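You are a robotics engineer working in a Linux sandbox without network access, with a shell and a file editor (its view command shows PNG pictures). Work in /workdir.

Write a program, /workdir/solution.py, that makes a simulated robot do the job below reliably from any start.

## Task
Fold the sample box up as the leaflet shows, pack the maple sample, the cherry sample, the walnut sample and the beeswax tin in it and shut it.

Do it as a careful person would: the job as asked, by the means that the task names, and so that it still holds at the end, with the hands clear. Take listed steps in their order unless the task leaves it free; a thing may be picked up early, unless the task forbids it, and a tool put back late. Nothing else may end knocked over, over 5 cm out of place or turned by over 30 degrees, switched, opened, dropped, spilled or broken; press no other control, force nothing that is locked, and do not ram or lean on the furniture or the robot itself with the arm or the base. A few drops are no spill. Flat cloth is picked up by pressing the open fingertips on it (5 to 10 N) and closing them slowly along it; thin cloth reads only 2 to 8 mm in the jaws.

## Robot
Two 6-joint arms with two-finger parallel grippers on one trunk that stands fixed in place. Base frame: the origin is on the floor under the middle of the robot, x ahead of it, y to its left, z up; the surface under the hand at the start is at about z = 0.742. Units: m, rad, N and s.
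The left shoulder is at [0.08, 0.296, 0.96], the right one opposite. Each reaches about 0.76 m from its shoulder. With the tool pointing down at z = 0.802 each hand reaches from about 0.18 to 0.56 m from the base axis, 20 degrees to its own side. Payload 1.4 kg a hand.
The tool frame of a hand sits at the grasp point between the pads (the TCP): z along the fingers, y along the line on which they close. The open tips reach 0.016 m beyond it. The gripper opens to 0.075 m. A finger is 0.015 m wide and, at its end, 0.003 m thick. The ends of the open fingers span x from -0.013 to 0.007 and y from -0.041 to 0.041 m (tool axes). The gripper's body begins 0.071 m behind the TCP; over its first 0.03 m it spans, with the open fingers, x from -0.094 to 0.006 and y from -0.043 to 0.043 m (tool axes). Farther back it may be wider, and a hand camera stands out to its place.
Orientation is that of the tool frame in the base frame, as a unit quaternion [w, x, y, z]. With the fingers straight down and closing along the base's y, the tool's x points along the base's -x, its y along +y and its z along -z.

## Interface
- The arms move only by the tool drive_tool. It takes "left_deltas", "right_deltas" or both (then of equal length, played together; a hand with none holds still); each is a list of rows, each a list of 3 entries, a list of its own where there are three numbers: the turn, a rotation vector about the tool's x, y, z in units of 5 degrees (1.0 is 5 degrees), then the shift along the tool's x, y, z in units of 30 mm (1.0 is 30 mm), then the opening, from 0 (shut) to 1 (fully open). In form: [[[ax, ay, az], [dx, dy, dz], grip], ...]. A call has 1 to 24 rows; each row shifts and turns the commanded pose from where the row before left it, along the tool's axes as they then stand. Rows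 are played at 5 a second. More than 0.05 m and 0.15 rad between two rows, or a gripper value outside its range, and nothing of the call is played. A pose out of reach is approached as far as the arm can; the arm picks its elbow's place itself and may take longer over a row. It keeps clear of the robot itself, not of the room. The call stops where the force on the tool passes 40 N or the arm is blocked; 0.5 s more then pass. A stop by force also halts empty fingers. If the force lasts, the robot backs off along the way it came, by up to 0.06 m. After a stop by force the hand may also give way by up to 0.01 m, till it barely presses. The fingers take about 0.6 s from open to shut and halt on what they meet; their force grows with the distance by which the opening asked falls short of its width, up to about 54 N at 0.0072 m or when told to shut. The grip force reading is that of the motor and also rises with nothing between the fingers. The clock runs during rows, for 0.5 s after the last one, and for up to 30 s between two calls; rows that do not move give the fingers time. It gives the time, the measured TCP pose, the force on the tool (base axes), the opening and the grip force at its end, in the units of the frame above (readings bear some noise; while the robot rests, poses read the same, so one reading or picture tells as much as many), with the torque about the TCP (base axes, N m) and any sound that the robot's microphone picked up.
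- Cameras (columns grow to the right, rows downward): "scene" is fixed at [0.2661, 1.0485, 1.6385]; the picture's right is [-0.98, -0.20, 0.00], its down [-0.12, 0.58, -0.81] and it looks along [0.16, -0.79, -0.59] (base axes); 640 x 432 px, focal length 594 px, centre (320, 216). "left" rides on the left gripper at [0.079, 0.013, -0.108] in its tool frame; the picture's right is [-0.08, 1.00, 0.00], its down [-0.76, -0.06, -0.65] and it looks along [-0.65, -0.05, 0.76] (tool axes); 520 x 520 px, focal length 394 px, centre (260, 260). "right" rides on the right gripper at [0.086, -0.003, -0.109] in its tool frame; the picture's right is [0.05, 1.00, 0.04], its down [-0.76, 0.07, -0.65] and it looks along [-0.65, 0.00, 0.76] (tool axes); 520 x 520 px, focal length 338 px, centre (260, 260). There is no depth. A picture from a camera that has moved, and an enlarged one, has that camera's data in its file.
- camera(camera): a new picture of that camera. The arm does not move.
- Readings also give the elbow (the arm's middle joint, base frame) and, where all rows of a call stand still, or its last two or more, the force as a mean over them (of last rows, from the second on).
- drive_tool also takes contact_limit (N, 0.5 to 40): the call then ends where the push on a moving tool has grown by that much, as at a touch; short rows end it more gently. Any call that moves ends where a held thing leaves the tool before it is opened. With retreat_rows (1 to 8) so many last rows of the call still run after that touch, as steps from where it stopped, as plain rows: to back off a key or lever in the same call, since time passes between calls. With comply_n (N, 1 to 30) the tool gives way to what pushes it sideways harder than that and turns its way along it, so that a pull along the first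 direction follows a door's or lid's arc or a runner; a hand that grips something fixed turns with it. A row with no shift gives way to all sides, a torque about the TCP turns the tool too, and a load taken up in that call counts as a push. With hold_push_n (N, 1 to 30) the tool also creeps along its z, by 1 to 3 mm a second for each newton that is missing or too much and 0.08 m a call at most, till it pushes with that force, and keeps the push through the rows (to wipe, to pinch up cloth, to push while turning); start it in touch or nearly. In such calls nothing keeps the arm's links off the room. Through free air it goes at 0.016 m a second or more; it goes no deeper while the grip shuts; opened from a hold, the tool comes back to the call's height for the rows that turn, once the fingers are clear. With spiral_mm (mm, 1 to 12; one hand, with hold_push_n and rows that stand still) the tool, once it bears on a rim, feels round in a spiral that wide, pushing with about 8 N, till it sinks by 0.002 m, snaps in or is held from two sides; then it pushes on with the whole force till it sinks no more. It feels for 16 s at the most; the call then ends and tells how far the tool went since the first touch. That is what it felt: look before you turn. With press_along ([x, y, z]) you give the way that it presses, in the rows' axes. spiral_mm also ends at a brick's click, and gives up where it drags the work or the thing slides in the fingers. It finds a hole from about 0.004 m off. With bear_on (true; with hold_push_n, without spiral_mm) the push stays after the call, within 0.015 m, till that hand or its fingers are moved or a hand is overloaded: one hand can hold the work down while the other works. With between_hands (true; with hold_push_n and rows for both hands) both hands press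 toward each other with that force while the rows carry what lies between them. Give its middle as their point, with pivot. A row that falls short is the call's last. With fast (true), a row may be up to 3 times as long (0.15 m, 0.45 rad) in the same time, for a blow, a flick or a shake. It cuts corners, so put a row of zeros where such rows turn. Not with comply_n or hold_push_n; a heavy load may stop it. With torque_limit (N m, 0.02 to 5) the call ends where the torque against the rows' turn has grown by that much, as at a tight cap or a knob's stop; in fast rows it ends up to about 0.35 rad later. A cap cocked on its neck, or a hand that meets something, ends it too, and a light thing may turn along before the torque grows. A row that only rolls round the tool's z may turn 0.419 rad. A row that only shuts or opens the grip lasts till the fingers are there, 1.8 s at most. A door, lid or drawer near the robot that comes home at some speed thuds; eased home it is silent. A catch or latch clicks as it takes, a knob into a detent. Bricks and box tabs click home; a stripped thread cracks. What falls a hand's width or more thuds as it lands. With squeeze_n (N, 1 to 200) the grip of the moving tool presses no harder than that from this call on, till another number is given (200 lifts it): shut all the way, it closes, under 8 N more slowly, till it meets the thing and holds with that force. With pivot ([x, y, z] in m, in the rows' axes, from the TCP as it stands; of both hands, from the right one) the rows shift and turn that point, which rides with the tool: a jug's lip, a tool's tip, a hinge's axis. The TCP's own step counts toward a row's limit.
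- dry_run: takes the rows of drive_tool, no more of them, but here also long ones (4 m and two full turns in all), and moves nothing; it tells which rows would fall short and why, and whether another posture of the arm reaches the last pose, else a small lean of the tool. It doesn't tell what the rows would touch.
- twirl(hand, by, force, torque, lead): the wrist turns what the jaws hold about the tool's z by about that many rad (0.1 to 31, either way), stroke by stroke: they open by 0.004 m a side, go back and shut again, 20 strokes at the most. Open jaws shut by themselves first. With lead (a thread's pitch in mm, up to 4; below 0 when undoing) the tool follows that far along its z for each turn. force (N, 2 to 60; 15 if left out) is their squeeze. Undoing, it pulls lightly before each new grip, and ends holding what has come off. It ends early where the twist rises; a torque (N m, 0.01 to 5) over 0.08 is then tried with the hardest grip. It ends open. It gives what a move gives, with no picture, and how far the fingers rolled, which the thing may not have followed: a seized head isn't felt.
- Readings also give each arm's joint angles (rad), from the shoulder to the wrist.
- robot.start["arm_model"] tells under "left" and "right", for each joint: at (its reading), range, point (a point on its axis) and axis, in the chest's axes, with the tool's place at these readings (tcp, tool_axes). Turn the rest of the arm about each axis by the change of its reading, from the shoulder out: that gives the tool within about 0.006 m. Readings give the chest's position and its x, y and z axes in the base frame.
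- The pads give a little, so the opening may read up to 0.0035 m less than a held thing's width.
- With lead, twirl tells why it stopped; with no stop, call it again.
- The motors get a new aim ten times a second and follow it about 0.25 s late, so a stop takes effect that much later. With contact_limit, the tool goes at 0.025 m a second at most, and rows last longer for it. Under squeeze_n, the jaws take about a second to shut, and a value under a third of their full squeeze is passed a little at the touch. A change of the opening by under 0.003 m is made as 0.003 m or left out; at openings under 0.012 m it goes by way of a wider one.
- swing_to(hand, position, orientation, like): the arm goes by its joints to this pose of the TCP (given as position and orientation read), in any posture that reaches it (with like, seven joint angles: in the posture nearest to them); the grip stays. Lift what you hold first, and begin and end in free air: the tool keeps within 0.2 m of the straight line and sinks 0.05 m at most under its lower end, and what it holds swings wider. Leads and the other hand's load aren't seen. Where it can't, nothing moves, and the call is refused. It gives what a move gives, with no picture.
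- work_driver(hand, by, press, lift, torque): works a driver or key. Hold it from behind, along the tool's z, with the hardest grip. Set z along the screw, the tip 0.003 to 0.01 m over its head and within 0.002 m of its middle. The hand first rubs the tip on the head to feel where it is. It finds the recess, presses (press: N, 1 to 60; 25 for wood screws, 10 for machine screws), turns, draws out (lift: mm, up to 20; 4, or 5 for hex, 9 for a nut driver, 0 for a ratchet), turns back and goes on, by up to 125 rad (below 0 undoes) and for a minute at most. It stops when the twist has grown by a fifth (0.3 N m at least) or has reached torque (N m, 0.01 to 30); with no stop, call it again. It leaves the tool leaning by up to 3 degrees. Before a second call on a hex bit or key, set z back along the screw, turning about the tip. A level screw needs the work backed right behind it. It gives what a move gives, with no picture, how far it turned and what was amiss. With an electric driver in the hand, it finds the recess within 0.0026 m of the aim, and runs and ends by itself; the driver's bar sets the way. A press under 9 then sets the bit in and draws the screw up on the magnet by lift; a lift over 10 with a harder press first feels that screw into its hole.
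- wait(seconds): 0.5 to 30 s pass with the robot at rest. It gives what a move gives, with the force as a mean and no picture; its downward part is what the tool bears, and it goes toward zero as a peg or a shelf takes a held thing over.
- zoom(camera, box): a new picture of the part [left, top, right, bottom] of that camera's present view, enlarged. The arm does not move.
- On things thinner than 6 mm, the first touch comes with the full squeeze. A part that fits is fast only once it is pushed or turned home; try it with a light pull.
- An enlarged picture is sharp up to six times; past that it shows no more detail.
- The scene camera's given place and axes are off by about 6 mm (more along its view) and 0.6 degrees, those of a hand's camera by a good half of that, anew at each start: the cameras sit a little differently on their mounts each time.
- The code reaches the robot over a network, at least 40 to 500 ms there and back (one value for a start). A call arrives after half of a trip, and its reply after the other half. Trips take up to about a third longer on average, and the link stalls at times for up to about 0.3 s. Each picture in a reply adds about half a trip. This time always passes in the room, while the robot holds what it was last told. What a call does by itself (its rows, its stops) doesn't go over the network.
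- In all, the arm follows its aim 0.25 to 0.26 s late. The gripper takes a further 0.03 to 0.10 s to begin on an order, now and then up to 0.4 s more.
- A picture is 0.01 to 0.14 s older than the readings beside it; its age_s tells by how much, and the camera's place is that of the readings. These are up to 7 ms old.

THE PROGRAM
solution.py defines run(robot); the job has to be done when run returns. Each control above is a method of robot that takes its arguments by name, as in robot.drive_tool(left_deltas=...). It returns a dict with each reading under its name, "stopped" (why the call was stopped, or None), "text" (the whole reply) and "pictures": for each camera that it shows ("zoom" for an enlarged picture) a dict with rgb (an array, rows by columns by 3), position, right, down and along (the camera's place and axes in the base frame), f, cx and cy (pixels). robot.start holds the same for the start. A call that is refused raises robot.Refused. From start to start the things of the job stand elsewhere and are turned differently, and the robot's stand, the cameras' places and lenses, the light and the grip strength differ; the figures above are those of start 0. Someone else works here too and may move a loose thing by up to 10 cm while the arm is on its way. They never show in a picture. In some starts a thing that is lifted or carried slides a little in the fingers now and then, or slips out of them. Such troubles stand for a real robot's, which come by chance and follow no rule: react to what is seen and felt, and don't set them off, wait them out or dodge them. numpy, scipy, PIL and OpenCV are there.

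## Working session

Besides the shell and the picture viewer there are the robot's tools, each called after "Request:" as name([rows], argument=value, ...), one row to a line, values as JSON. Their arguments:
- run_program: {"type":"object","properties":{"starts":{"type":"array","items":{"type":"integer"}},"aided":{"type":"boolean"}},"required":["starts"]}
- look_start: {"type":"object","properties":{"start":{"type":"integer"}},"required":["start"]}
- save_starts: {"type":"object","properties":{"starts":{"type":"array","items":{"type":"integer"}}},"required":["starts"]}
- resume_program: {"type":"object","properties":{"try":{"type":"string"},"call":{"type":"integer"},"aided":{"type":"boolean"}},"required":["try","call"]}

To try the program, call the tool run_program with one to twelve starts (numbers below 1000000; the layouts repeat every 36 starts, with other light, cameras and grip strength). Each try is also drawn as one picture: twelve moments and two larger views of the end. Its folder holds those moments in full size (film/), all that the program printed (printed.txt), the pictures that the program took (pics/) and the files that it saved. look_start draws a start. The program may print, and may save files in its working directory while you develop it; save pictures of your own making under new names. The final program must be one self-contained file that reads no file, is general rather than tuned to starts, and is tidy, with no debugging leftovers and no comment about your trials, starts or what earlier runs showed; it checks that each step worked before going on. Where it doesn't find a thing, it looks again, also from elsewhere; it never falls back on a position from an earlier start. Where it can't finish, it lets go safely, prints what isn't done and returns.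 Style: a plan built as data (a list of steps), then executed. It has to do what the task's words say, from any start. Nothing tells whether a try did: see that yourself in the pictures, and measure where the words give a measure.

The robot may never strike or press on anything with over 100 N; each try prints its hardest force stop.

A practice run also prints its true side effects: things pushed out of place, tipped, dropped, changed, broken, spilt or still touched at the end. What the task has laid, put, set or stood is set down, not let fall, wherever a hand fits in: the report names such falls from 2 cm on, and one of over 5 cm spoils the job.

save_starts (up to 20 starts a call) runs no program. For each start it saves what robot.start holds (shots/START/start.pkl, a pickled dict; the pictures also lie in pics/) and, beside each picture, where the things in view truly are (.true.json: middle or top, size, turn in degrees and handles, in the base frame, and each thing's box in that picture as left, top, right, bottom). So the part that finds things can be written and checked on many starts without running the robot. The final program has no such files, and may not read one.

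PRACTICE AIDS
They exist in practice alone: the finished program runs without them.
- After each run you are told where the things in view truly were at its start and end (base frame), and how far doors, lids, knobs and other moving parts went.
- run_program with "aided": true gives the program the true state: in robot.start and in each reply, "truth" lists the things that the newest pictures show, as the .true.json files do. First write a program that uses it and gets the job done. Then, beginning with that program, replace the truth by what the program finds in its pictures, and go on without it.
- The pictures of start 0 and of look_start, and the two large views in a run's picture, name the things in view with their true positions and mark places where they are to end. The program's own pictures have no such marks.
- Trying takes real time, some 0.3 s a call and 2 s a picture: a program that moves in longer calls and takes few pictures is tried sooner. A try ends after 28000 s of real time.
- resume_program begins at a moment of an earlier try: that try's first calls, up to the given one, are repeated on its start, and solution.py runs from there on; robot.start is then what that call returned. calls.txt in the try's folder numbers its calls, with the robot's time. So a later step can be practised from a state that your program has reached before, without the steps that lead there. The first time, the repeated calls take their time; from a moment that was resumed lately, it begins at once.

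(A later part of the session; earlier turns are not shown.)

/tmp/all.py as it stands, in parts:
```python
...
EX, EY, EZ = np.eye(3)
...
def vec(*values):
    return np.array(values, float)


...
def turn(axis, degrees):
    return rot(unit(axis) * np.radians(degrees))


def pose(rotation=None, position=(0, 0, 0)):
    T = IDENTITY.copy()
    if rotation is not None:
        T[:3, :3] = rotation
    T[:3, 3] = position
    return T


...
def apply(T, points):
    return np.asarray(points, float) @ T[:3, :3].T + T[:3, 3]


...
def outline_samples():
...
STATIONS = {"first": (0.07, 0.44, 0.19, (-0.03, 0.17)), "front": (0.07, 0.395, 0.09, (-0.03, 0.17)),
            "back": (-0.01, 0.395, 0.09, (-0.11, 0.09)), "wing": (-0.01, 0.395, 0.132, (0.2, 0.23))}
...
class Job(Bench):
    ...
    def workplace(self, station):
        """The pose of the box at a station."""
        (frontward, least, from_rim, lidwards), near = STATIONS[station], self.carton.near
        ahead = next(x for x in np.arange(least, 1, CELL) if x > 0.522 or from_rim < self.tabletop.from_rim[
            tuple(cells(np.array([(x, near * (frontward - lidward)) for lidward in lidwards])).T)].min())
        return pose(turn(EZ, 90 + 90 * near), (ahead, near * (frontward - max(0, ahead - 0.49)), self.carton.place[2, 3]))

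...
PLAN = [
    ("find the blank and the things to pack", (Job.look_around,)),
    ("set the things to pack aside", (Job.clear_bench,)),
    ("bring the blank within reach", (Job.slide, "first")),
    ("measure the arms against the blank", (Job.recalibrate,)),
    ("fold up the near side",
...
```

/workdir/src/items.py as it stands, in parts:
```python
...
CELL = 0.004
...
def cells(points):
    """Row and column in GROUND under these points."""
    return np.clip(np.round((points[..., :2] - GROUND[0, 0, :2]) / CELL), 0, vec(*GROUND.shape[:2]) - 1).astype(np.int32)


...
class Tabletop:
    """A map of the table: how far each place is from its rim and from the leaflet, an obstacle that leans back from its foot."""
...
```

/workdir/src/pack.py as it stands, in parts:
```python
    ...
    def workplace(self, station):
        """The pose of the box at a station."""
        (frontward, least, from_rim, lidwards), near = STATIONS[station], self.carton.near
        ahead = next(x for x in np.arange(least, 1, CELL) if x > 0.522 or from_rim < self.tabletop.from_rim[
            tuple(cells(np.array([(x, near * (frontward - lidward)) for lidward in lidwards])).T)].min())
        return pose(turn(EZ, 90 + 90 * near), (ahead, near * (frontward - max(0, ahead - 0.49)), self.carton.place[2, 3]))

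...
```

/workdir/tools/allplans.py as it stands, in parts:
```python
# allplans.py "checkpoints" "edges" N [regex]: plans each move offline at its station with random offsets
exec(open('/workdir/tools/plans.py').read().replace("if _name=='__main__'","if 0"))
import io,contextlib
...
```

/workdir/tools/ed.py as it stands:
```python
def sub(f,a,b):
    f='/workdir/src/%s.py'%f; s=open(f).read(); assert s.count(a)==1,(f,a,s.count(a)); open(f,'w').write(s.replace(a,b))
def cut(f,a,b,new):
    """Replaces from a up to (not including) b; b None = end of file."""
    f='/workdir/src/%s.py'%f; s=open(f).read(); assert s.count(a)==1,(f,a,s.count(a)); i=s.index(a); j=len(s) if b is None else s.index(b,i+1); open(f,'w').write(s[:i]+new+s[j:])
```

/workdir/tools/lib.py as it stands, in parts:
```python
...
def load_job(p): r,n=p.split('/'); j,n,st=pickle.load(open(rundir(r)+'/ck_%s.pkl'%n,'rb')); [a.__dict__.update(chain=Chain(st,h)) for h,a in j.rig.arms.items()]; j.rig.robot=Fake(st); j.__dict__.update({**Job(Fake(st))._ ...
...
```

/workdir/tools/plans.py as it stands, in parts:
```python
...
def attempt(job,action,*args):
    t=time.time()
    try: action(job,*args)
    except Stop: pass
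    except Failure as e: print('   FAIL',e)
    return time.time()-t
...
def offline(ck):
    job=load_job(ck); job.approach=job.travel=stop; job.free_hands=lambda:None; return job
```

```bash
cd /workdir && cat >> tools/lib.py <<'EOF'
def _tt(self,d):
    self.__dict__.update(d)
    if 'lean' not in d:
        sl=np.stack(np.gradient(self.from_leaflet,CELL),-1); f=sl[(np.abs(self.from_leaflet-0.02)<0.01)&(sl[...,0]<-0.8)]
        self.level,self.lean=self.top-0.3,-0.5*f.sum(axis=0)/max(1,len(f))
Tabletop.__setstate__=_tt
EOF
cat >> src/dev.py <<'EOF'
def _tt(self,d):
    self.__dict__.update(d)
    if 'lean' not in d:
        sl=np.stack(np.gradient(self.from_leaflet,CELL),-1); f=sl[(np.abs(self.from_leaflet-0.02)<0.01)&(sl[...,0]<-0.8)]
        self.level,self.lean=self.top-0.3,-0.5*f.sum(axis=0)/max(1,len(f))
Tabletop.__setstate__=_tt
EOF
cat tools/allplans.py; cat > /tmp/t.py <<'EOF'
exec(open('/workdir/tools/plans.py').read().replace("if _name=='__main__'","if 0"))
for r in ['130_start62','130_start70','128_start60','128_start61','127_start59','130_start71','126_start65','128_start68']:
    t=load_job(r+'/m0.0').tabletop; print(r,t.lean,np.degrees(np.arctan2(*t.lean[::-1])))
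EOF
timeout 100 python3 /tmp/t.py
```

```text
# allplans.py "checkpoints" "edges" N [regex]: plans each move offline at its station with random offsets
exec(open('/workdir/tools/plans.py').read().replace("if _name=='__main__'","if 0"))
import io,contextlib
AFTER={'prise near side':{'near side':22},'fold near side':{'near side':84,'near front ear':-25,'near back ear':-25},'lever far side':{'far side':17},
'fold far side':{'far side':90,'far front ear':-37,'far back ear':-37,'near side':80},'twist far front ear':{'far front ear':32,'near side':88},'twist near front ear':{'near front ear':32},'nip far front ear':{'far front ear':90},'nip near front ear':{'near front ear':90},'lever wall top':{'wall top':18},
'roll_front':dict(zip((*ROLLED,'far front ear','near front ear','near side','far side'),(89.5,81,98.5,*[89.5]*4))),'nip far back ear':{'far back ear':90},'nip near back ear':{'near back ear':90},
'lever flap':{'flap':17},'lever near wing':{'near wing':17},'lever far wing':{'far wing':17},'raise_back':{'back wall':39,'lid':5},'lay_back':{'back wall':3,'lid':0},'fold near wing':{'near wing':92},'fold far wing':{'far wing':92},'fold flap':{'flap':47},'hoist back wall':{'back wall':18,'lid':3},'tuck_flap':{'back wall':88,'lid':90,'flap':88}}
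def main(cks,edges,N,rx=''):
  R=np.random.default_rng(0); res={}
  for ck in cks:
    for edge in edges:
      j=offline(ck); j.park=j.set_gap=lambda *a:None; j.lies_at=lambda *a:False; station='first'; c=j.carton
      if edge:
        x=GROUND[...,0]; j.tabletop.from_rim=np.maximum(x-edge,0); j.tabletop.from_leaflet=np.maximum(edge+.42-x,0)
      else: edge=round(.4-j.tabletop.from_rim[tuple(cells(np.array([[.4,0]])).T)][0],2)
      for words,*moves in PLAN[4:]:
        for a,*args in moves:
          key=' '.join([a.__name__]+[x for x in args if isinstance(x,str) and x not in('front','lid') or a==Job.haul and isinstance(x,str)])
          if a==Job.slide: continue
          if re.search(rx,key) and not (a==Job.haul and args[0]==station):
            for k in range(N):
              w=.015 if station=='first' else .02; d=R.uniform(-1,1,3)*(w*.7,w*.7,4*w*.8)*(k>0); c.place=j.workplace(station)@pose(None,(0,.07,0))@pose(rot(EZ*d[2]),(d[0],d[1],0))@pose(None,(0,-.07,0))
              o=io.StringIO()
              with contextlib.redirect_stdout(o): t=attempt(j,a,*args)
              o=o.getvalue(); cost=re.findall(r'total (\d+)',o) or re.findall(r'cost (\d+)',o)
              res.setdefault(key,[]).append((ck[9:11],edge,None if 'FAIL' in o else int(cost[-1]) if cost else -1,t))
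          if key in res and re.search(rx,key): print(key,res[key][-N:],file=open('/tmp/progress','a'))
          if a==Job.haul: station=args[0]
          c.angles.update(AFTER.get(key,{}))
          if key=='roll_front': c.locked={*ROLLED}
  for key,v in res.items():
    g={}
    for s,e,cst,t in v: g.setdefault((s,e),[]).append(cst)
    print('%-22s'%key,' | '.join('%s'%('X'*x.count(None)+str(max([y for y in x if y is not None],default=''))) for x in g.values()),' tmax %.0f'%max(x[3] for x in v))
  print(list(g))
main(*[eval(a) for a in sys.argv[1:]])
130_start62 [0.49 0.07] 7.6631517
130_start70 [0.49 0.13] 14.768437
128_start60 [0.49 0.08] 8.666315
128_start61 [ 0.49 -0.05] -5.8142967
127_start59 [0.49 0.07] 8.238999
130_start71 [0.49 0.07] 8.51005
126_start65 [ 0.49 -0.08] -9.302232
128_start68 [0.49 0.09] 10.33882
```

```bash
cd /workdir && (timeout 570 python3 tools/allplans.py "['130_start62/m3.0']" "[0]" 3 > /tmp/a.txt 2>&1 &  timeout 570 python3 tools/allplans.py "['128_start60/m3.0']" "[0]" 3 > /tmp/b.txt 2>&1; wait); paste /tmp/a.txt <(cut -c23- /tmp/b.txt)
```

```text
prise near side        62  tmax 0	 62  tmax 0
fold near side         43  tmax 8	 44  tmax 8
haul front             2  tmax 0	 2  tmax 0
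lever far side         55  tmax 5	 61  tmax 5
fold far side          58  tmax 7	 64  tmax 6
twist far front ear    13  tmax 0	 10  tmax 0
twist near front ear   4  tmax 0	 11  tmax 0
lever wall top         67  tmax 4	 67  tmax 5
nip far front ear      6  tmax 0	 6  tmax 0
nip near front ear     28  tmax 0	 28  tmax 0
roll_front             21  tmax 3	 21  tmax 3
haul back              0  tmax 0	 0  tmax 0
nip far back ear       24  tmax 0	 26  tmax 0
nip near back ear      31  tmax 0	 31  tmax 0
lever flap             65  tmax 5	 61  tmax 5
haul wing              0  tmax 0	 0  tmax 0
lever near wing        18  tmax 1	 14  tmax 1
lever far wing         65  tmax 1	 60  tmax 1
raise_back             27  tmax 0	 8  tmax 0
lay_back               3  tmax 1	 3  tmax 1
fold near wing         82  tmax 7	 82  tmax 9
fold far wing          60  tmax 7	 60  tmax 7
fold flap              38  tmax 5	 38  tmax 5
hoist back wall        7  tmax 1	 7  tmax 1
pack maple sample      18  tmax 0	 14  tmax 0
pack cherry sample     5  tmax 0	 5  tmax 0
close_ranks            0  tmax 0	 0  tmax 0
pack walnut sample     89  tmax 1	 10  tmax 0
pack beeswax tin       10  tmax 1	 10  tmax 1
tuck_flap              0  tmax 0	 0  tmax 0
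press_lid              3  tmax 0	 2  tmax 0
[('62', np.float32(0.2))]	9))]
```

```bash
cd /workdir && ./seg 128_60 2.0 3.0 170 | head -30; grep -n "DONE" runs/128_start60/printed.txt | sed -n 3,5p | cut -c1-150; cat > /tmp/t.py <<'EOF'
exec(open('/workdir/tools/plans.py').read().replace("if _name=='__main__'","if 0"))
for r in ['130_start62','128_start60','127_start59','130_start71']:
    j=offline(r+'/m3.0'); P=apply(j.workplace('first'),outline_samples()[0]); print(r,j.tabletop.from_leaflet[tuple(cells(P).T)].min()+0.01)
j=offline('128_start60/m3.0')
for x in (0.44,0.43,0.42,0.41,0.40):
    j.carton.place=j.workplace('first'); j.carton.place[0,3]=x; print(x); attempt(j,*PLAN[4][2])
EOF
timeout 200 python3 /tmp/t.py
```

```text
MOVE 2.0 slide first call 84
 station miss [85.6 10.4] [-14.5]
 left cost 3 room 1.00 at (0 -105 2) lean 0 z (0 0) q (22 25 121 35 88 49) q3>78 
 right cost 0 room 1.00 at (-0 260 2) lean 0 z (0 0) q (17 40 97 43 90 -1) q3>81 
 lags [array([ 8.1, -1.1, 0. ]), array([-7.5, -2.4, -0. ])]
 lags [array([ 4.9, -1.4, 0. ]), array([-8.8, -2.3, -0. ])]
 lags [array([ 4.6, -1.3, 0. ]), array([-8.5, -2.2, -0. ])]
 left cost 14 room 1.00 at (62 -2 161) lean 0 z (0 0) q (34 39 67 76 87 2) q3>67 
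 [99] watch fit 615/625 moved [-15. 4.] 5.8 err [1. 5. 1.] tilt 0
 station miss [ 7.8 -4.7] [-5.8]
 left cost 2 room 1.00 at (65 -60 2) lean 0 z (0 0) q (29 37 101 43 87 4) q3>93 
 right cost 0 room 1.00 at (-0 260 2) lean 0 z (0 0) q (17 50 79 51 90 -2) q3>79 
 lags [array([ 7.4, 1.4, -0. ]), array([-10.8, -4.2, -0. ])]
 lags [array([-4.9, 0.7, 0. ]), array([-2.2, -1. , -0. ])]
 left cost 14 room 1.00 at (62 -2 161) lean 0 z (0 0) q (34 39 67 76 87 2) q3>67 
 [109] watch fit 618/632 moved [-9. 0.] 2.4 err [1. 5. 1.] tilt 0
 station miss [ 6.1 -0.5] [-2.4]
 DONE (69 s) tilt 0
STEP 3 measure the arms against the blank
MOVE 3.0 recalibrate call 109
40:   DONE (69 s)  box [0.43, 0.065, 0.741] -178.0 tilt 0
46:   DONE (56 s)  box [0.43, 0.065, 0.741] -178.0 tilt 0
70:   DONE (56 s) rs=23 box [0.434, 0.065, 0.741] -176.0 tilt 0
130_start62 0.008
128_start60 0.0
127_start59 0.004
130_start71 0.054362796
0.44
   work cost 31 room 1.00 at (116 -61 1) lean 30 z (-8 50) q (22 11 129 29 60 -61) q3>92  
   hold cost 31 room 1.00 at (116 64 1) lean 30 z (-8 -50) q (44 22 113 22 69 -43) q3>112 apart 35 total 62 
0.43
   work cost 31 room 1.00 at (116 -61 1) lean 30 z (-8 50) q (23 9 131 28 60 -60) q3>96  
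   hold cost 31 room 1.00 at (116 64 1) lean 30 z (-8 -50) q (45 21 115 21 69 -42) q3>114 apart 35 total 62 
0.42
   work cost 40 room 0.78 at (116 -61 1) lean 30 z (-8 50) q (23 7 134 28 60 -59) q3>99  
   hold cost 35 room 0.90 at (116 64 1) lean 30 z (-8 -50) q (47 20 117 20 69 -41) q3>117 apart 35 total 75 
0.41
   work cost 33 room 0.54 at (116 -61 0) lean 21 z (-8 34) q (14 7 139 30 68 109) q3>108  
   hold cost 49 room 0.55 at (116 64 1) lean 30 z (-8 -50) q (48 18 119 19 70 -40) q3>119 apart 28 total 90 
0.4
   work cost 44 room 0.26 at (116 -61 0) lean 21 z (-8 34) q (15 5 142 29 68 110) q3>111  
   hold cost 63 room 0.20 at (116 64 1) lean 30 z (-8 -50) q (49 17 121 18 70 -38) q3>121 apart 28 total 116 
```

```bash
cd /workdir && cat > /tmp/e.py <<'EOF'
exec(open('/workdir/tools/ed.py').read())
sub('pack',"""        return pose(turn(EZ, 90 + 90 * near), (ahead,""","""        ahead -= np.clip(0.165 - self.tabletop.from_leaflet[tuple(cells(vec(ahead, near * frontward)))], 0, 0.014)
        return pose(turn(EZ, 90 + 90 * near), (ahead,""")
EOF
python3 /tmp/e.py; cat > /tmp/t.py <<'EOF'
exec(open('/workdir/tools/plans.py').read().replace("if _name=='__main__'","if 0"))
for r in ['130_start62','128_start60','127_start59','130_start71','126_start65','127_start72','128_start61','130_start70']:
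    j=offline(r+'/m3.0'); P=apply(j.workplace('first'),outline_samples()[0]); print(r,j.tabletop.from_leaflet[tuple(cells(P).T)].min()+0.01,[round(float(j.workplace(s)[0,3]),3) for s in STATIONS])
EOF
timeout 200 python3 /tmp/t.py; ./mk full
```

```text
130_start62 0.012 [0.435, 0.395, 0.395, 0.395]
128_start60 0.0 [0.426, 0.395, 0.395, 0.395]
127_start59 0.020000001 [0.426, 0.395, 0.395, 0.395]
130_start71 0.054362796 [0.44, 0.395, 0.395, 0.395]
126_start65 0.09987599 [0.524, 0.439, 0.439, 0.443]
127_start72 0.0487876 [0.524, 0.435, 0.435, 0.451]
128_start61 0.032 [0.48, 0.395, 0.395, 0.411]
130_start70 0.049537994 [0.496, 0.395, 0.395, 0.435]
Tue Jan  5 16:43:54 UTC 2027
```

Request:
run_program(starts=[62,73,74,75,76,77,78,79], aided=true)

```text
start 62: the program ran to its end; ended at 1626 s after 762 calls; force stops 0; side effects: none; picture: runs/131_start62/film.png
truly, at the start (base frame, m): sample box middle [0.355, 0.128, 0.748], turned 156.0 degrees; maple sample middle [0.309, 0.48, 0.756], turned -41.0 degrees; sample box inside top [0.354, 0.127, 0.75], turned 156.0 degrees; cherry sample middle [0.435, 0.434, 0.756], turned 92.0 degrees; walnut sample middle [0.317, 0.358, 0.756], turned -170.0 degrees; beeswax tin middle [0.33, -0.442, 0.757], turned -40.0 degrees; sample box back wall middle [0.312, 0.03, 0.748], turned to -0.0 degrees (shut 90.0, open 0.0); sample box lid middle [0.271, -0.064, 0.748], turned to -0.0 degrees (shut 90.0, open 0.0); sample box right front ear middle [0.286, 0.275, 0.748], turned to -0.0 degrees (shut 90.0, open 0.0); sample box right lid wing middle [0.167, -0.022, 0.748], turned to 0.0 degrees (shut 90.0, open 0.0); sample box right back ear middle [0.2, 0.079, 0.748], turned to 0.0 degrees (shut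 90.0, open 0.0); sample box inner wall middle [0.421, 0.279, 0.748], turned to -0.0 degrees (shut 90.0, open 0.0); sample box wall top middle [0.409, 0.253, 0.748], turned to -0.0 degrees (shut 90.0, open 0.0); sample box left lid wing middle [0.372, -0.111, 0.748], turned to 0.0 degrees (shut 90.0, open 0.0); sample box lid flap middle [0.232, -0.153, 0.748], turned to 0.0 degrees (shut 90.0, open 0.0); sample box left back ear middle [0.424, -0.019, 0.748], turned to 0.0 degrees (shut 90.0, open 0.0)
truly, at the end (base frame, m): sample box middle [0.386, 0.004, 0.748], turned -178.0 degrees; sample box right back ear middle [0.321, -0.077, 0.774], turned to 89.6 degrees (shut 90.0, open 0.0); sample box wall top middle [0.383, 0.083, 0.8], turned to 81.1 degrees (shut 90.0, open 0.0); sample box front wall middle [0.383, 0.086, 0.774], turned to 89.5 degrees (shut 90.0, open 0.0); sample box inner wall middle [0.383, 0.079, 0.775], turned to 98.0 degrees (shut 90.0, open 0.0); sample box back wall middle [0.389, -0.078, 0.774], turned to 87.7 degrees (shut 90.0, open 0.0); sample box lid flap middle [0.383, 0.074, 0.773], turned to 85.4 degrees (shut 90.0, open 0.0); sample box right lid wing middle [0.294, -0.004, 0.777], turned to 90.6 degrees (shut 90.0, open 0.0); sample box right side middle [0.29, 0.0, 0.774], turned to 90.9 degrees (shut 90.0, open 0.0); sample box lid middle [0.386, -0.003, 0.797], turned to 94.4 degrees (shut 90.0, open 0.0)
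truly, parts that move: sample box back wall turns from 90 (shut) to 0 (open) degrees: -0 at the start, -1.6 to 90.5 on the way, 87.7 at the end; sample box lid turns from 90 (shut) to 0 (open) degrees: -0 at the start, -1.7 to 94.4 on the way, 94.4 at the end; sample box right front ear turns from 90 (shut) to 0 (open) degrees: -0 at the start, -39.7 to 167.9 on the way, 89.6 at the end; sample box right lid wing turns from 90 (shut) to 0 (open) degrees: 0 at the start, 0 to 172 on the way, 90.6 at the end; sample box right back ear turns from 90 (shut) to 0 (open) degrees: 0 at the start, -47.9 to 170 on the way, 89.6 at the end; sample box inner wall turns from 90 (shut) to 0 (open) degrees: -0 at the start, -0 to 110.1 on the way, 98 at the end; sample box wall top turns from 90 (shut) to 0 (open) degrees: -0 at the start, -0 to 98.3 on the way, 81.1 at the end; sample box left lid wing turns from 90 (shut) to 0 (open) degrees: 0 at the start, 0 to 172 on the way, 93.3 at the end
fe=89.6 lf=85.4 rbe=89.6 rfe=89.6 rlw=90.6 rs=90.9 wt=81.1 box [0.386, 0.004, 0.748] -178.0 tilt 0

start 73: the program ran to its end; ended at 1454 s after 704 calls; force stops 1, the hardest at 40 N; side effects: none; picture: runs/131_start73/film.png
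truly, at the start (base frame, m): sample box middle [0.441, 0.011, 0.735], turned 159.0 degrees; maple sample middle [0.341, 0.362, 0.742], turned -137.0 degrees; sample box inside top [0.44, 0.009, 0.736], turned 159.0 degrees; cherry sample middle [0.42, 0.3, 0.742], turned -104.0 degrees; walnut sample middle [0.519, 0.299, 0.742], turned 38.0 degrees; beeswax tin middle [0.442, -0.401, 0.743], turned 145.0 degrees; sample box right back ear middle [0.288, -0.045, 0.735], turned to 0.0 degrees (shut 90.0, open 0.0); sample box right lid wing middle [0.26, -0.147, 0.735], turned to 0.0 degrees (shut 90.0, open 0.0); sample box right front ear middle [0.366, 0.155, 0.735], turned to -0.0 degrees (shut 90.0, open 0.0); sample box back wall middle [0.402, -0.089, 0.735], turned to -0.0 degrees (shut 90.0, open 0.0); sample box right side middle [0.327, 0.055, 0.735], turned to 0.0 degrees (shut 90.0, open 0.0); sample box lid middle [0.365, -0.185, 0.735], turned to 0.0 degrees (shut 90.0, open 0.0); sample box inner wall middle [0.5, 0.164, 0.735], turned to -0.0 degrees (shut 90.0, open 0.0); sample box wall top middle [0.49, 0.137, 0.735], turned to -0.0 degrees (shut 90.0, open 0.0); sample box front wall middle [0.48, 0.111, 0.735], turned to -0.0 degrees (shut 90.0, open 0.0); sample box lid flap middle [0.33, -0.275, 0.735], turned to 0.0 degrees (shut 90.0, open 0.0)
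truly, at the end (base frame, m): sample box middle [0.397, 0.002, 0.735], turned -179.0 degrees; sample box right back ear middle [0.331, -0.078, 0.76], turned to 89.5 degrees (shut 90.0, open 0.0); sample box wall top middle [0.396, 0.08, 0.786], turned to 81.4 degrees (shut 90.0, open 0.0); sample box back wall middle [0.399, -0.081, 0.76], turned to 87.5 degrees (shut 90.0, open 0.0); sample box front wall middle [0.395, 0.083, 0.76], turned to 89.5 degrees (shut 90.0, open 0.0); sample box inner wall middle [0.396, 0.076, 0.762], turned to 97.8 degrees (shut 90.0, open 0.0); sample box lid flap middle [0.396, 0.072, 0.764], turned to 87.1 degrees (shut 90.0, open 0.0); sample box right lid wing middle [0.305, -0.004, 0.766], turned to 90.7 degrees (shut 90.0, open 0.0); sample box right side middle [0.301, 0.0, 0.76], turned to 90.5 degrees (shut 90.0, open 0.0); sample box lid middle [0.397, -0.006, 0.785], turned to 92.6 degrees (shut 90.0, open 0.0)
truly, parts that move: sample box right back ear turns from 90 (shut) to 0 (open) degrees: 0 at the start, -42.1 to 169.2 on the way, 89.5 at the end; sample box right lid wing turns from 90 (shut) to 0 (open) degrees: 0 at the start, 0 to 172 on the way, 90.7 at the end; sample box right front ear turns from 90 (shut) to 0 (open) degrees: -0 at the start, -36.7 to 169.3 on the way, 89.6 at the end; sample box back wall turns from 90 (shut) to 0 (open) degrees: -0 at the start, -13.4 to 90.5 on the way, 87.5 at the end; sample box right side turns from 90 (shut) to 0 (open) degrees: 0 at the start, 0 to 150.3 on the way, 90.5 at the end; sample box lid turns from 90 (shut) to 0 (open) degrees: 0 at the start, -6 to 92.6 on the way, 92.6 at the end; sample box inner wall turns from 90 (shut) to 0 (open) degrees: -0 at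 the start, -0 to 109.6 on the way, 97.8 at the end; sample box wall top turns from 90 (shut) to 0 (open) degrees: -0 at the start, -0 to 98.5 on the way, 81.4 at the end
fe=89.6 lf=87.1 rbe=89.5 rfe=89.6 rlw=90.7 rs=90.5 wt=81.4 box [0.397, 0.002, 0.735] -179.0 tilt 0

start 74: the program ran to its end; ended at 1572 s after 754 calls; force stops 0; side effects: none; picture: runs/131_start74/film.png
truly, at the start (base frame, m): sample box middle [0.441, -0.019, 0.737], turned -159.0 degrees; maple sample middle [0.522, 0.287, 0.744], turned 90.0 degrees; sample box inside top [0.442, -0.02, 0.739], turned -159.0 degrees; cherry sample middle [0.386, 0.282, 0.744], turned -52.0 degrees; walnut sample middle [0.685, 0.321, 0.744], turned 93.0 degrees; beeswax tin middle [0.312, -0.243, 0.745], turned -84.0 degrees; sample box right side middle [0.327, -0.062, 0.737], turned to 0.0 degrees (shut 90.0, open 0.0); sample box right front ear middle [0.289, 0.039, 0.737], turned to -0.0 degrees (shut 90.0, open 0.0); sample box inner wall middle [0.383, 0.135, 0.737], turned to -0.0 degrees (shut 90.0, open 0.0); sample box wall top middle [0.393, 0.109, 0.737], turned to -0.0 degrees (shut 90.0, open 0.0); sample box front wall middle [0.403, 0.082, 0.737], turned to -0.0 degrees (shut 90.0, open 0.0); sample box right back ear middle [0.365, -0.162, 0.737], turned to 0.0 degrees (shut 90.0, open 0.0); sample box left front ear middle [0.517, 0.125, 0.737], turned to -0.0 degrees (shut 90.0, open 0.0); sample box back wall middle [0.479, -0.119, 0.737], turned to -0.0 degrees (shut 90.0, open 0.0); sample box right lid wing middle [0.412, -0.257, 0.737], turned to 0.0 degrees (shut 90.0, open 0.0); sample box left side middle [0.555, 0.025, 0.737], turned to 0.0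 degrees (shut 90.0, open 0.0)
truly, at the end (base frame, m): sample box wall top middle [0.387, 0.074, 0.789], turned to 86.6 degrees (shut 90.0, open 0.0); sample box back wall middle [0.385, -0.087, 0.763], turned to 87.7 degrees (shut 90.0, open 0.0); sample box front wall middle [0.387, 0.077, 0.763], turned to 89.5 degrees (shut 90.0, open 0.0); sample box inner wall middle [0.387, 0.071, 0.764], turned to 93.9 degrees (shut 90.0, open 0.0); sample box lid flap middle [0.387, 0.066, 0.761], turned to 83.5 degrees (shut 90.0, open 0.0); sample box right lid wing middle [0.294, -0.008, 0.765], turned to 91.4 degrees (shut 90.0, open 0.0); sample box right side middle [0.289, -0.003, 0.763], turned to 89.7 degrees (shut 90.0, open 0.0); sample box lid middle [0.386, -0.012, 0.785], turned to 94.8 degrees (shut 90.0, open 0.0)
truly, parts that move: sample box right side turns from 90 (shut) to 0 (open) degrees: 0 at the start, 0 to 151.6 on the way, 89.7 at the end; sample box right front ear turns from 90 (shut) to 0 (open) degrees: -0 at the start, -40 to 169.2 on the way, 89.6 at the end; sample box inner wall turns from 90 (shut) to 0 (open) degrees: -0 at the start, -0 to 108 on the way, 93.9 at the end; sample box wall top turns from 90 (shut) to 0 (open) degrees: -0 at the start, -0 to 98.5 on the way, 86.6 at the end; sample box front wall turns from 90 (shut) to 0 (open) degrees: -0 at the start, -0.1 to 90.6 on the way, 89.5 at the end; sample box right back ear turns from 90 (shut) to 0 (open) degrees: 0 at the start, -47.4 to 168.8 on the way, 90 at the end; sample box left front ear turns from 90 (shut) to 0 (open) degrees: -0 at the start, -26.9 to 167.7 on the way, 89.6 at the end; sample box back wall turns from 90 (shut) to 0 (open) degrees: -0 at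 the start, -7.8 to 90.5 on the way, 87.7 at the end
 lbe=89.5 lf=83.5 rbe=90 rfe=89.6 rlw=91.4 rs=89.7 wt=86.6 box [0.386, -0.004, 0.737] 179.0 tilt 0

start 75: the program ran to its end; ended at 1806 s after 807 calls; force stops 0; side effects: none; picture: runs/131_start75/film.png
truly, at the start (base frame, m): sample box middle [0.487, -0.193, 0.746], turned 19.0 degrees; maple sample middle [0.481, 0.333, 0.754], turned 123.0 degrees; sample box inside top [0.486, -0.191, 0.748], turned 19.0 degrees; cherry sample middle [0.578, 0.221, 0.754], turned -177.0 degrees; walnut sample middle [0.741, 0.145, 0.754], turned -32.0 degrees; beeswax tin middle [0.567, -0.548, 0.755], turned 15.0 degrees; sample box left side middle [0.371, -0.233, 0.746], turned to 0.0 degrees (shut 90.0, open 0.0); sample box left back ear middle [0.336, -0.132, 0.746], turned to 0.0 degrees (shut 90.0, open 0.0); sample box left front ear middle [0.406, -0.335, 0.746], turned to -0.0 degrees (shut 90.0, open 0.0); sample box back wall middle [0.452, -0.092, 0.746], turned to -0.0 degrees (shut 90.0, open 0.0); sample box left lid wing middle [0.312, -0.029, 0.746], turned to 0.0 degrees (shut 90.0, open 0.0); sample box front wall middle [0.522, -0.295, 0.746], turned to -0.0 degrees (shut 90.0, open 0.0); sample box wall top middle [0.531, -0.322, 0.746], turned to -0.0 degrees (shut 90.0, open 0.0); sample box lid middle [0.418, 0.005, 0.746], turned to 0.0 degrees (shut 90.0, open 0.0); sample box inner wall middle [0.54, -0.349, 0.746], turned to -0.0 degrees (shut 90.0, open 0.0); sample box right side middle [0.602, -0.153, 0.746], turned to 0.0 degrees (shut 90.0, open 0.0)
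truly, at the end (base frame, m): sample box middle [0.397, 0.004, 0.746], turned -1.0 degrees; maple sample middle [0.364, -0.037, 0.757], turned 179.0 degrees; sample box inside top [0.397, 0.006, 0.748], turned -1.0 degrees; cherry sample middle [0.368, 0.006, 0.757], turned 179.0 degrees; walnut sample middle [0.402, 0.056, 0.757], turned -1.0 degrees; beeswax tin middle [0.448, -0.011, 0.758], turned 44.0 degrees; sample box left back ear middle [0.33, 0.084, 0.772], turned to 89.5 degrees (shut 90.0, open 0.0); sample box left front ear middle [0.328, -0.073, 0.772], turned to 89.6 degrees (shut 90.0, open 0.0); sample box back wall middle [0.398, 0.087, 0.772], turned to 87.7 degrees (shut 90.0, open 0.0); sample box wall top middle [0.395, -0.074, 0.798], turned to 79.4 degrees (shut 90.0, open 0.0); sample box front wall middle [0.395, -0.078, 0.772], turned to 89.6 degrees (shut 90.0, open 0.0); sample box inner wall middle [0.395, -0.07, 0.774], turned to 99.7 degrees (shut 90.0, open 0.0); sample box left lid wing middle [0.305, 0.01, 0.774], turned to 91.4 degrees (shut 90.0, open 0.0); sample box lid flap middle [0.395, -0.066, 0.77], turned to 85.0 degrees (shut 90.0, open 0.0); sample box left side middle [0.3, 0.006, 0.772], turned to 90.2 degrees (shut 90.0, open 0.0); sample box right back ear middle [0.465, 0.082, 0.771], turned to 89.5 degrees (shut 90.0, open 0.0)
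truly, parts that move: sample box left side turns from 90 (shut) to 0 (open) degrees: 0 at the start, 0 to 150.4 on the way, 90.2 at the end; sample box left back ear turns from 90 (shut) to 0 (open) degrees: 0 at the start, -42.8 to 168.8 on the way, 89.5 at the end; sample box left front ear turns from 90 (shut) to 0 (open) degrees: -0 at the start, -35.4 to 168.7 on the way, 89.6 at the end; sample box back wall turns from 90 (shut) to 0 (open) degrees: -0 at the start, -2 to 90.5 on the way, 87.7 at the end; sample box left lid wing turns from 90 (shut) to 0 (open) degrees: 0 at the start, 0 to 172 on the way, 91.4 at the end; sample box front wall turns from 90 (shut) to 0 (open) degrees: -0 at the start, -1.3 to 90.6 on the way, 89.6 at the end; sample box wall top turns from 90 (shut) to 0 (open) degrees: -0 at the start, -0 to 98.4 on the way, 79.4 at the end; sample box lid turns from 90 (shut) to 0 (open) degrees: 0 at the start, -3.6 to 94.8 on the way, 94.8 at the end
.7 lbe=89.5 lfe=89.6 llw=91.4 ls=90.2 lf=85 rbe=89.5 wt=79.4 box [0.397, 0.004, 0.746] -1.0 tilt 0

start 76: the program ran to its end; ended at 1350 s after 695 calls; force stops 0; side effects: none; picture: runs/131_start76/film.png
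truly, at the start (base frame, m): sample box middle [0.48, -0.012, 0.737], turned -163.0 degrees; maple sample middle [0.266, 0.165, 0.745], turned -84.0 degrees; sample box inside top [0.481, -0.014, 0.738], turned -163.0 degrees; cherry sample middle [0.3, 0.355, 0.745], turned -38.0 degrees; walnut sample middle [0.53, 0.218, 0.745], turned 156.0 degrees; beeswax tin middle [0.499, -0.493, 0.746], turned -29.0 degrees; sample box inner wall middle [0.432, 0.145, 0.737], turned to -0.0 degrees (shut 90.0, open 0.0); sample box wall top middle [0.44, 0.118, 0.737], turned to -0.0 degrees (shut 90.0, open 0.0); sample box right front ear middle [0.332, 0.055, 0.737], turned to -0.0 degrees (shut 90.0, open 0.0); sample box front wall middle [0.449, 0.09, 0.737], turned to -0.0 degrees (shut 90.0, open 0.0); sample box left front ear middle [0.565, 0.127, 0.737], turned to -0.0 degrees (shut 90.0, open 0.0); sample box right side middle [0.364, -0.048, 0.737], turned to 0.0 degrees (shut 90.0, open 0.0); sample box right back ear middle [0.395, -0.15, 0.737], turned to 0.0 degrees (shut 90.0, open 0.0); sample box left side middle [0.597, 0.024, 0.737], turned to 0.0 degrees (shut 90.0, open 0.0); sample box right lid wing middle [0.436, -0.248, 0.737], turned to 0.0 degrees (shut 90.0, open 0.0); sample box back wall middle [0.512, -0.115, 0.737], turned to -0.0 degrees (shut 90.0, open 0.0)
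truly, at the end (base frame, m): sample box middle [0.391, -0.008, 0.737], turned 180.0 degrees; sample box right back ear middle [0.323, -0.087, 0.762], turned to 89.5 degrees (shut 90.0, open 0.0); sample box wall top middle [0.391, 0.07, 0.788], turned to 83.6 degrees (shut 90.0, open 0.0); sample box back wall middle [0.39, -0.091, 0.763], turned to 87.7 degrees (shut 90.0, open 0.0); sample box front wall middle [0.391, 0.073, 0.763], turned to 89.5 degrees (shut 90.0, open 0.0); sample box inner wall middle [0.391, 0.066, 0.764], turned to 95.6 degrees (shut 90.0, open 0.0); sample box lid flap middle [0.391, 0.062, 0.76], turned to 85.0 degrees (shut 90.0, open 0.0); sample box right lid wing middle [0.299, -0.013, 0.765], turned to 90.2 degrees (shut 90.0, open 0.0); sample box right side middle [0.294, -0.008, 0.763], turned to 90.5 degrees (shut 90.0, open 0.0); sample box lid middle [0.391, -0.016, 0.785], turned to 94.8 degrees (shut 90.0, open 0.0)
truly, parts that move: sample box inner wall turns from 90 (shut) to 0 (open) degrees: -0 at the start, -0 to 109.8 on the way, 95.6 at the end; sample box wall top turns from 90 (shut) to 0 (open) degrees: -0 at the start, -0 to 97.4 on the way, 83.6 at the end; sample box right front ear turns from 90 (shut) to 0 (open) degrees: -0 at the start, -37.9 to 169.1 on the way, 89.6 at the end; sample box front wall turns from 90 (shut) to 0 (open) degrees: -0 at the start, -0.2 to 90.6 on the way, 89.5 at the end; sample box left front ear turns from 90 (shut) to 0 (open) degrees: -0 at the start, -29.7 to 167.3 on the way, 89.6 at the end; sample box right side turns from 90 (shut) to 0 (open) degrees: 0 at the start, 0 to 150.9 on the way, 90.5 at the end; sample box right back ear turns from 90 (shut) to 0 (open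) degrees: 0 at the start, -44.6 to 167.7 on the way, 89.5 at the end; sample box left side turns from 90 (shut) to 0 (open) degrees: 0 at the start, 0 to 148.6 on the way, 91.2 at the end
 lbe=89.5 lf=85 rbe=89.5 rfe=89.6 rlw=90.2 rs=90.5 wt=83.6 box [0.391, -0.008, 0.737] 180.0 tilt 0

start 77: the program ran to its end; ended at 1456 s after 740 calls; force stops 0; side effects: none; picture: runs/131_start77/film.png
truly, at the start (base frame, m): sample box middle [0.446, -0.059, 0.743], turned -162.0 degrees; maple sample middle [0.537, 0.29, 0.751], turned 162.0 degrees; sample box inside top [0.446, -0.061, 0.745], turned -162.0 degrees; cherry sample middle [0.323, 0.176, 0.751], turned 9.0 degrees; walnut sample middle [0.424, 0.234, 0.751], turned 70.0 degrees; beeswax tin middle [0.262, -0.392, 0.751], turned 32.0 degrees; sample box right side middle [0.33, -0.097, 0.743], turned to 0.0 degrees (shut 90.0, open 0.0); sample box right back ear middle [0.364, -0.199, 0.743], turned to 0.0 degrees (shut 90.0, open 0.0); sample box right front ear middle [0.296, 0.005, 0.743], turned to -0.0 degrees (shut 90.0, open 0.0); sample box inner wall middle [0.394, 0.097, 0.743], turned to -0.0 degrees (shut 90.0, open 0.0); sample box wall top middle [0.403, 0.07, 0.743], turned to -0.0 degrees (shut 90.0, open 0.0); sample box front wall middle [0.412, 0.043, 0.743], turned to -0.0 degrees (shut 90.0, open 0.0); sample box back wall middle [0.48, -0.161, 0.743], turned to -0.0 degrees (shut 90.0, open 0.0); sample box right lid wing middle [0.407, -0.296, 0.743], turned to 0.0 degrees (shut 90.0, open 0.0); sample box lid middle [0.512, -0.258, 0.743], turned to 0.0 degrees (shut 90.0, open 0.0); sample box left front ear middle [0.528, 0.082, 0.743], turned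 to -0.0 degrees (shut 90.0, open 0.0)
truly, at the end (base frame, m): sample box middle [0.392, 0.014, 0.743], turned 178.0 degrees; sample box right front ear middle [0.328, 0.095, 0.769], turned to 89.6 degrees (shut 90.0, open 0.0); sample box right back ear middle [0.321, -0.062, 0.769], turned to 89.5 degrees (shut 90.0, open 0.0); sample box wall top middle [0.396, 0.092, 0.795], turned to 85.0 degrees (shut 90.0, open 0.0); sample box back wall middle [0.388, -0.069, 0.769], turned to 87.7 degrees (shut 90.0, open 0.0); sample box front wall middle [0.396, 0.095, 0.769], turned to 89.5 degrees (shut 90.0, open 0.0); sample box inner wall middle [0.395, 0.088, 0.77], turned to 94.3 degrees (shut 90.0, open 0.0); sample box lid flap middle [0.395, 0.084, 0.767], turned to 84.9 degrees (shut 90.0, open 0.0); sample box right side middle [0.296, 0.018, 0.769], turned to 89.9 degrees (shut 90.0, open 0.0); sample box right lid wing middle [0.301, 0.013, 0.771], turned to 91.7 degrees (shut 90.0, open 0.0); sample box lid middle [0.392, 0.007, 0.791], turned to 94.8 degrees (shut 90.0, open 0.0)
truly, parts that move: sample box right side turns from 90 (shut) to 0 (open) degrees: 0 at the start, 0 to 151.3 on the way, 89.9 at the end; sample box right back ear turns from 90 (shut) to 0 (open) degrees: 0 at the start, -46.1 to 168.5 on the way, 89.5 at the end; sample box right front ear turns from 90 (shut) to 0 (open) degrees: -0 at the start, -38.8 to 168.5 on the way, 89.6 at the end; sample box inner wall turns from 90 (shut) to 0 (open) degrees: -0 at the start, -0 to 109.9 on the way, 94.3 at the end; sample box wall top turns from 90 (shut) to 0 (open) degrees: -0 at the start, -0 to 98.3 on the way, 85 at the end; sample box front wall turns from 90 (shut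) to 0 (open) degrees: -0 at the start, -0.1 to 90.6 on the way, 89.5 at the end; sample box back wall turns from 90 (shut) to 0 (open) degrees: -0 at the start, -10.1 to 90.5 on the way, 87.7 at the end; sample box right lid wing turns from 90 (shut) to 0 (open) degrees: 0 at the start, 0 to 172 on the way, 91.7 at the end
3 lbe=89.5 lf=84.9 rbe=89.5 rfe=89.6 rlw=91.7 rs=89.9 wt=85 box [0.392, 0.014, 0.743] 178.0 tilt 0

start 78: the program ran to its end; ended at 1733 s after 776 calls; force stops 0; side effects: none; picture: runs/131_start78/film.png
truly, at the start (base frame, m): sample box middle [0.48, 0.038, 0.739], turned -165.0 degrees; maple sample middle [0.328, 0.299, 0.746], turned 33.0 degrees; sample box inside top [0.481, 0.037, 0.741], turned -165.0 degrees; cherry sample middle [0.502, 0.32, 0.746], turned -165.0 degrees; walnut sample middle [0.244, 0.216, 0.746], turned 86.0 degrees; beeswax tin middle [0.456, -0.401, 0.748], turned 87.0 degrees; sample box right side middle [0.362, 0.006, 0.739], turned to 0.0 degrees (shut 90.0, open 0.0); sample box right back ear middle [0.391, -0.097, 0.739], turned to 0.0 degrees (shut 90.0, open 0.0); sample box right front ear middle [0.334, 0.11, 0.739], turned to -0.0 degrees (shut 90.0, open 0.0); sample box inner wall middle [0.437, 0.197, 0.739], turned to -0.0 degrees (shut 90.0, open 0.0); sample box wall top middle [0.444, 0.17, 0.739], turned to -0.0 degrees (shut 90.0, open 0.0); sample box front wall middle [0.452, 0.142, 0.739], turned to -0.0 degrees (shut 90.0, open 0.0); sample box right lid wing middle [0.428, -0.196, 0.739], turned to 0.0 degrees (shut 90.0, open 0.0); sample box back wall middle [0.508, -0.065, 0.739], turned to -0.0 degrees (shut 90.0, open 0.0); sample box left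 front ear middle [0.57, 0.174, 0.739], turned to -0.0 degrees (shut 90.0, open 0.0); sample box lid middle [0.535, -0.163, 0.739], turned to 0.0 degrees (shut 90.0, open 0.0)
truly, at the end (base frame, m): sample box middle [0.393, -0.01, 0.739], turned 180.0 degrees; sample box right back ear middle [0.325, -0.088, 0.764], turned to 89.5 degrees (shut 90.0, open 0.0); sample box back wall middle [0.392, -0.093, 0.765], turned to 87.7 degrees (shut 90.0, open 0.0); sample box wall top middle [0.393, 0.069, 0.791], turned to 85.8 degrees (shut 90.0, open 0.0); sample box front wall middle [0.393, 0.072, 0.765], turned to 89.5 degrees (shut 90.0, open 0.0); sample box inner wall middle [0.393, 0.065, 0.766], turned to 93.4 degrees (shut 90.0, open 0.0); sample box lid flap middle [0.393, 0.06, 0.763], turned to 85.0 degrees (shut 90.0, open 0.0); sample box right lid wing middle [0.301, -0.014, 0.767], turned to 90.6 degrees (shut 90.0, open 0.0); sample box right side middle [0.297, -0.009, 0.765], turned to 91.5 degrees (shut 90.0, open 0.0); sample box lid middle [0.392, -0.017, 0.787], turned to 94.8 degrees (shut 90.0, open 0.0)
truly, parts that move: sample box right side turns from 90 (shut) to 0 (open) degrees: 0 at the start, 0 to 151.6 on the way, 91.5 at the end; sample box right back ear turns from 90 (shut) to 0 (open) degrees: 0 at the start, -24 to 166.3 on the way, 89.5 at the end; sample box right front ear turns from 90 (shut) to 0 (open) degrees: -0 at the start, -41 to 171.5 on the way, 89.6 at the end; sample box inner wall turns from 90 (shut) to 0 (open) degrees: -0 at the start, -0 to 110.7 on the way, 93.4 at the end; sample box wall top turns from 90 (shut) to 0 (open) degrees: -0 at the start, -0 to 98 on the way, 85.8 at the end; sample box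 front wall turns from 90 (shut) to 0 (open) degrees: -0 at the start, -0.2 to 90.6 on the way, 89.5 at the end; sample box right lid wing turns from 90 (shut) to 0 (open) degrees: 0 at the start, 0 to 172 on the way, 90.6 at the end; sample box back wall turns from 90 (shut) to 0 (open) degrees: -0 at the start, -12.5 to 90.5 on the way, 87.7 at the end
4 lbe=89.5 lf=85 rbe=89.5 rfe=89.6 rlw=90.6 rs=91.5 wt=85.8 box [0.393, -0.01, 0.739] 180.0 tilt 0

start 79: the program ran to its end; ended at 1713 s after 744 calls; force stops 0; side effects: none; picture: runs/131_start79/film.png
truly, at the start (base frame, m): sample box middle [0.484, 0.225, 0.734], turned 144.0 degrees; maple sample middle [0.347, 0.43, 0.742], turned -136.0 degrees; sample box inside top [0.483, 0.224, 0.736], turned 144.0 degrees; cherry sample middle [0.612, 0.532, 0.742], turned -171.0 degrees; walnut sample middle [0.709, 0.421, 0.742], turned 30.0 degrees; beeswax tin middle [0.542, -0.229, 0.743], turned -176.0 degrees; sample box lid flap middle [0.304, -0.023, 0.734], turned to 0.0 degrees (shut 90.0, open 0.0); sample box lid middle [0.361, 0.056, 0.734], turned to 0.0 degrees (shut 90.0, open 0.0); sample box right lid wing middle [0.269, 0.119, 0.734], turned to 0.0 degrees (shut 90.0, open 0.0); sample box left lid wing middle [0.449, -0.012, 0.734], turned to 0.0 degrees (shut 90.0, open 0.0); sample box back wall middle [0.421, 0.138, 0.734], turned to -0.0 degrees (shut 90.0, open 0.0); sample box right side middle [0.385, 0.297, 0.734], turned to 0.0 degrees (shut 90.0, open 0.0); sample box right back ear middle [0.323, 0.211, 0.734], turned to 0.0 degrees (shut 90.0, open 0.0); sample box right front ear middle [0.449, 0.384, 0.734], turned to -0.0 degrees (shut 90.0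, open 0.0); sample box left back ear middle [0.52, 0.067, 0.734], turned to 0.0 degrees (shut 90.0, open 0.0); sample box front wall middle [0.547, 0.312, 0.734], turned to -0.0 degrees (shut 90.0, open 0.0)
truly, at the end (base frame, m): sample box middle [0.404, -0.004, 0.734], turned 179.0 degrees; sample box back wall middle [0.403, -0.086, 0.76], turned to 87.7 degrees (shut 90.0, open 0.0); sample box wall top middle [0.405, 0.075, 0.786], turned to 81.2 degrees (shut 90.0, open 0.0); sample box front wall middle [0.405, 0.078, 0.76], turned to 89.5 degrees (shut 90.0, open 0.0); sample box inner wall middle [0.405, 0.071, 0.761], turned to 97.9 degrees (shut 90.0, open 0.0); sample box right lid wing middle [0.313, -0.007, 0.762], turned to 91.7 degrees (shut 90.0, open 0.0); sample box lid flap middle [0.405, 0.067, 0.757], turned to 85.0 degrees (shut 90.0, open 0.0); sample box right side middle [0.308, -0.002, 0.76], turned to 89.7 degrees (shut 90.0, open 0.0); sample box lid middle [0.404, -0.011, 0.782], turned to 94.8 degrees (shut 90.0, open 0.0)
truly, parts that move: sample box lid flap turns from 90 (shut) to 0 (open) degrees: 0 at the start, 0 to 98.5 on the way, 85 at the end; sample box lid turns from 90 (shut) to 0 (open) degrees: 0 at the start, -5.4 to 94.8 on the way, 94.8 at the end; sample box right lid wing turns from 90 (shut) to 0 (open) degrees: 0 at the start, -0.1 to 172 on the way, 91.7 at the end; sample box left lid wing turns from 90 (shut) to 0 (open) degrees: 0 at the start, 0 to 172 on the way, 91.4 at the end; sample box back wall turns from 90 (shut) to 0 (open) degrees: -0 at the start, -12.4 to 90.5 on the way, 87.7 at the end; sample box right side turns from 90 (shut) to 0 (open) degrees: 0 at the start, 0 to 155 on the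 way, 89.7 at the end; sample box right back ear turns from 90 (shut) to 0 (open) degrees: 0 at the start, -58.7 to 167.7 on the way, 89.5 at the end; sample box right front ear turns from 90 (shut) to 0 (open) degrees: -0 at the start, -54.8 to 169.4 on the way, 89.6 at the end
 lbe=89.5 lf=85 rbe=89.5 rfe=89.6 rlw=91.7 rs=89.7 wt=81.2 box [0.404, -0.004, 0.734] 179.0 tilt 0
```

```bash
cd /workdir; ./outs 'Trouble|TROUBLE|GAVE UP$|ALL DONE|Error|stopped in' | cut -c1-170; df -h . | tail -1
```

```text
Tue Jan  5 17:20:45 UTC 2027
== /workdir/runs/131_start62
Trouble at the step 'roll the front wall over the ears and lock it': the tabs don't click into their slots.
   TROUBLE at call 352 roll_front>seat_tabs fw=89.6 iw=106.7 lbe=-41.1 lfe=89.6 ls=90.2 rbe=-14.1 rfe=89.6 rs=90.2 wt=69.9 box [0.393, 0.073, 0.748] -179.0 tilt 0
ALL DONE bw=87.7 fw=89.5 iw=98 lfe=89.6 lf=85.4 rbe=89.6 rfe=89.6 rlw=90.6 rs=90.9 wt=81.1 box [0.386, 0.004, 0.748] -178.0 tilt 0
== /workdir/runs/131_start73
   [361] stopped in row 12 (left hand): the force on the tool passed its limit at 40 N (the readings are from after the stop); the commanded pose is now the measured one
ALL DONE bw=87.5 fw=89.5 iw=97.8 lfe=89.6 lf=87.1 rbe=89.5 rfe=89.6 rlw=90.7 rs=90.5 wt=81.4 box [0.397, 0.002, 0.735] -179.0 tilt 0
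== /workdir/runs/131_start74
ALL DONE bw=87.7 fw=89.5 iw=93.9 lbe=89.5 lf=83.5 rbe=90 rfe=89.6 rlw=91.4 rs=89.7 wt=86.6 box [0.386, -0.004, 0.737] 179.0 tilt 0
== /workdir/runs/131_start75
Trouble at the step 'fold up the near side': the near side doesn't come off the table.
   TROUBLE at call 203 prise ls=8.5 box [0.463, -0.068, 0.746] -1.0 tilt 0
ALL DONE bw=87.7 fw=89.6 iw=99.7 lbe=89.5 lfe=89.6 llw=91.4 ls=90.2 lf=85 rbe=89.5 wt=79.4 box [0.397, 0.004, 0.746] -1.0 tilt 0
== /workdir/runs/131_start76
ALL DONE bw=87.7 fw=89.5 iw=95.6 lbe=89.5 lf=85 rbe=89.5 rfe=89.6 rlw=90.2 rs=90.5 wt=83.6 box [0.391, -0.008, 0.737] 180.0 tilt 0
== /workdir/runs/131_start77
   [79] stopped in row 3 (left hand): the held thing left the tool; the commanded pose is now the measured one
ALL DONE bw=87.7 fw=89.5 iw=94.3 lbe=89.5 lf=84.9 rbe=89.5 rfe=89.6 rlw=91.7 rs=89.9 wt=85 box [0.392, 0.014, 0.743] 178.0 tilt 0
== /workdir/runs/131_start78
Trouble at the step 'pack the walnut sample': the walnut sample doesn't go down to its place.
   TROUBLE at call 682 pack>put bw=10.2 fw=89.5 iw=93.4 lbe=84.9 lfe=89.6 ls=91.4 rbe=87.9 rs=91.5 wt=85.8 box [0.398, -0.01, 0.739] 178.0 tilt 0
ALL DONE bw=87.7 fw=89.5 iw=93.4 lbe=89.5 lf=85 rbe=89.5 rfe=89.6 rlw=90.6 rs=91.5 wt=85.8 box [0.393, -0.01, 0.739] 180.0 tilt 0
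== /workdir/runs/131_start79
   [651] stopped in row 5 (left hand): the held thing left the tool; the commanded pose is now the measured one
Trouble at the step 'pack the walnut sample': an arm was stopped on its way.
   TROUBLE at call 652 pack>take>travel>swing>play bw=12.5 fw=89.5 iw=98.6 lfe=89.6 llw=91.4 lid=3.6 lf=45.7 rbe=90.9 rlw=91.7 wt=80.5 box [0.406, -0.005, 0.734] 178.0 ti
ALL DONE bw=87.7 fw=89.5 iw=97.9 lbe=89.5 lf=85 rbe=89.5 rfe=89.6 rlw=91.7 rs=89.7 wt=81.2 box [0.404, -0.004, 0.734] 179.0 tilt 0
/dev/vda        252G   38G   45G  46% /
```

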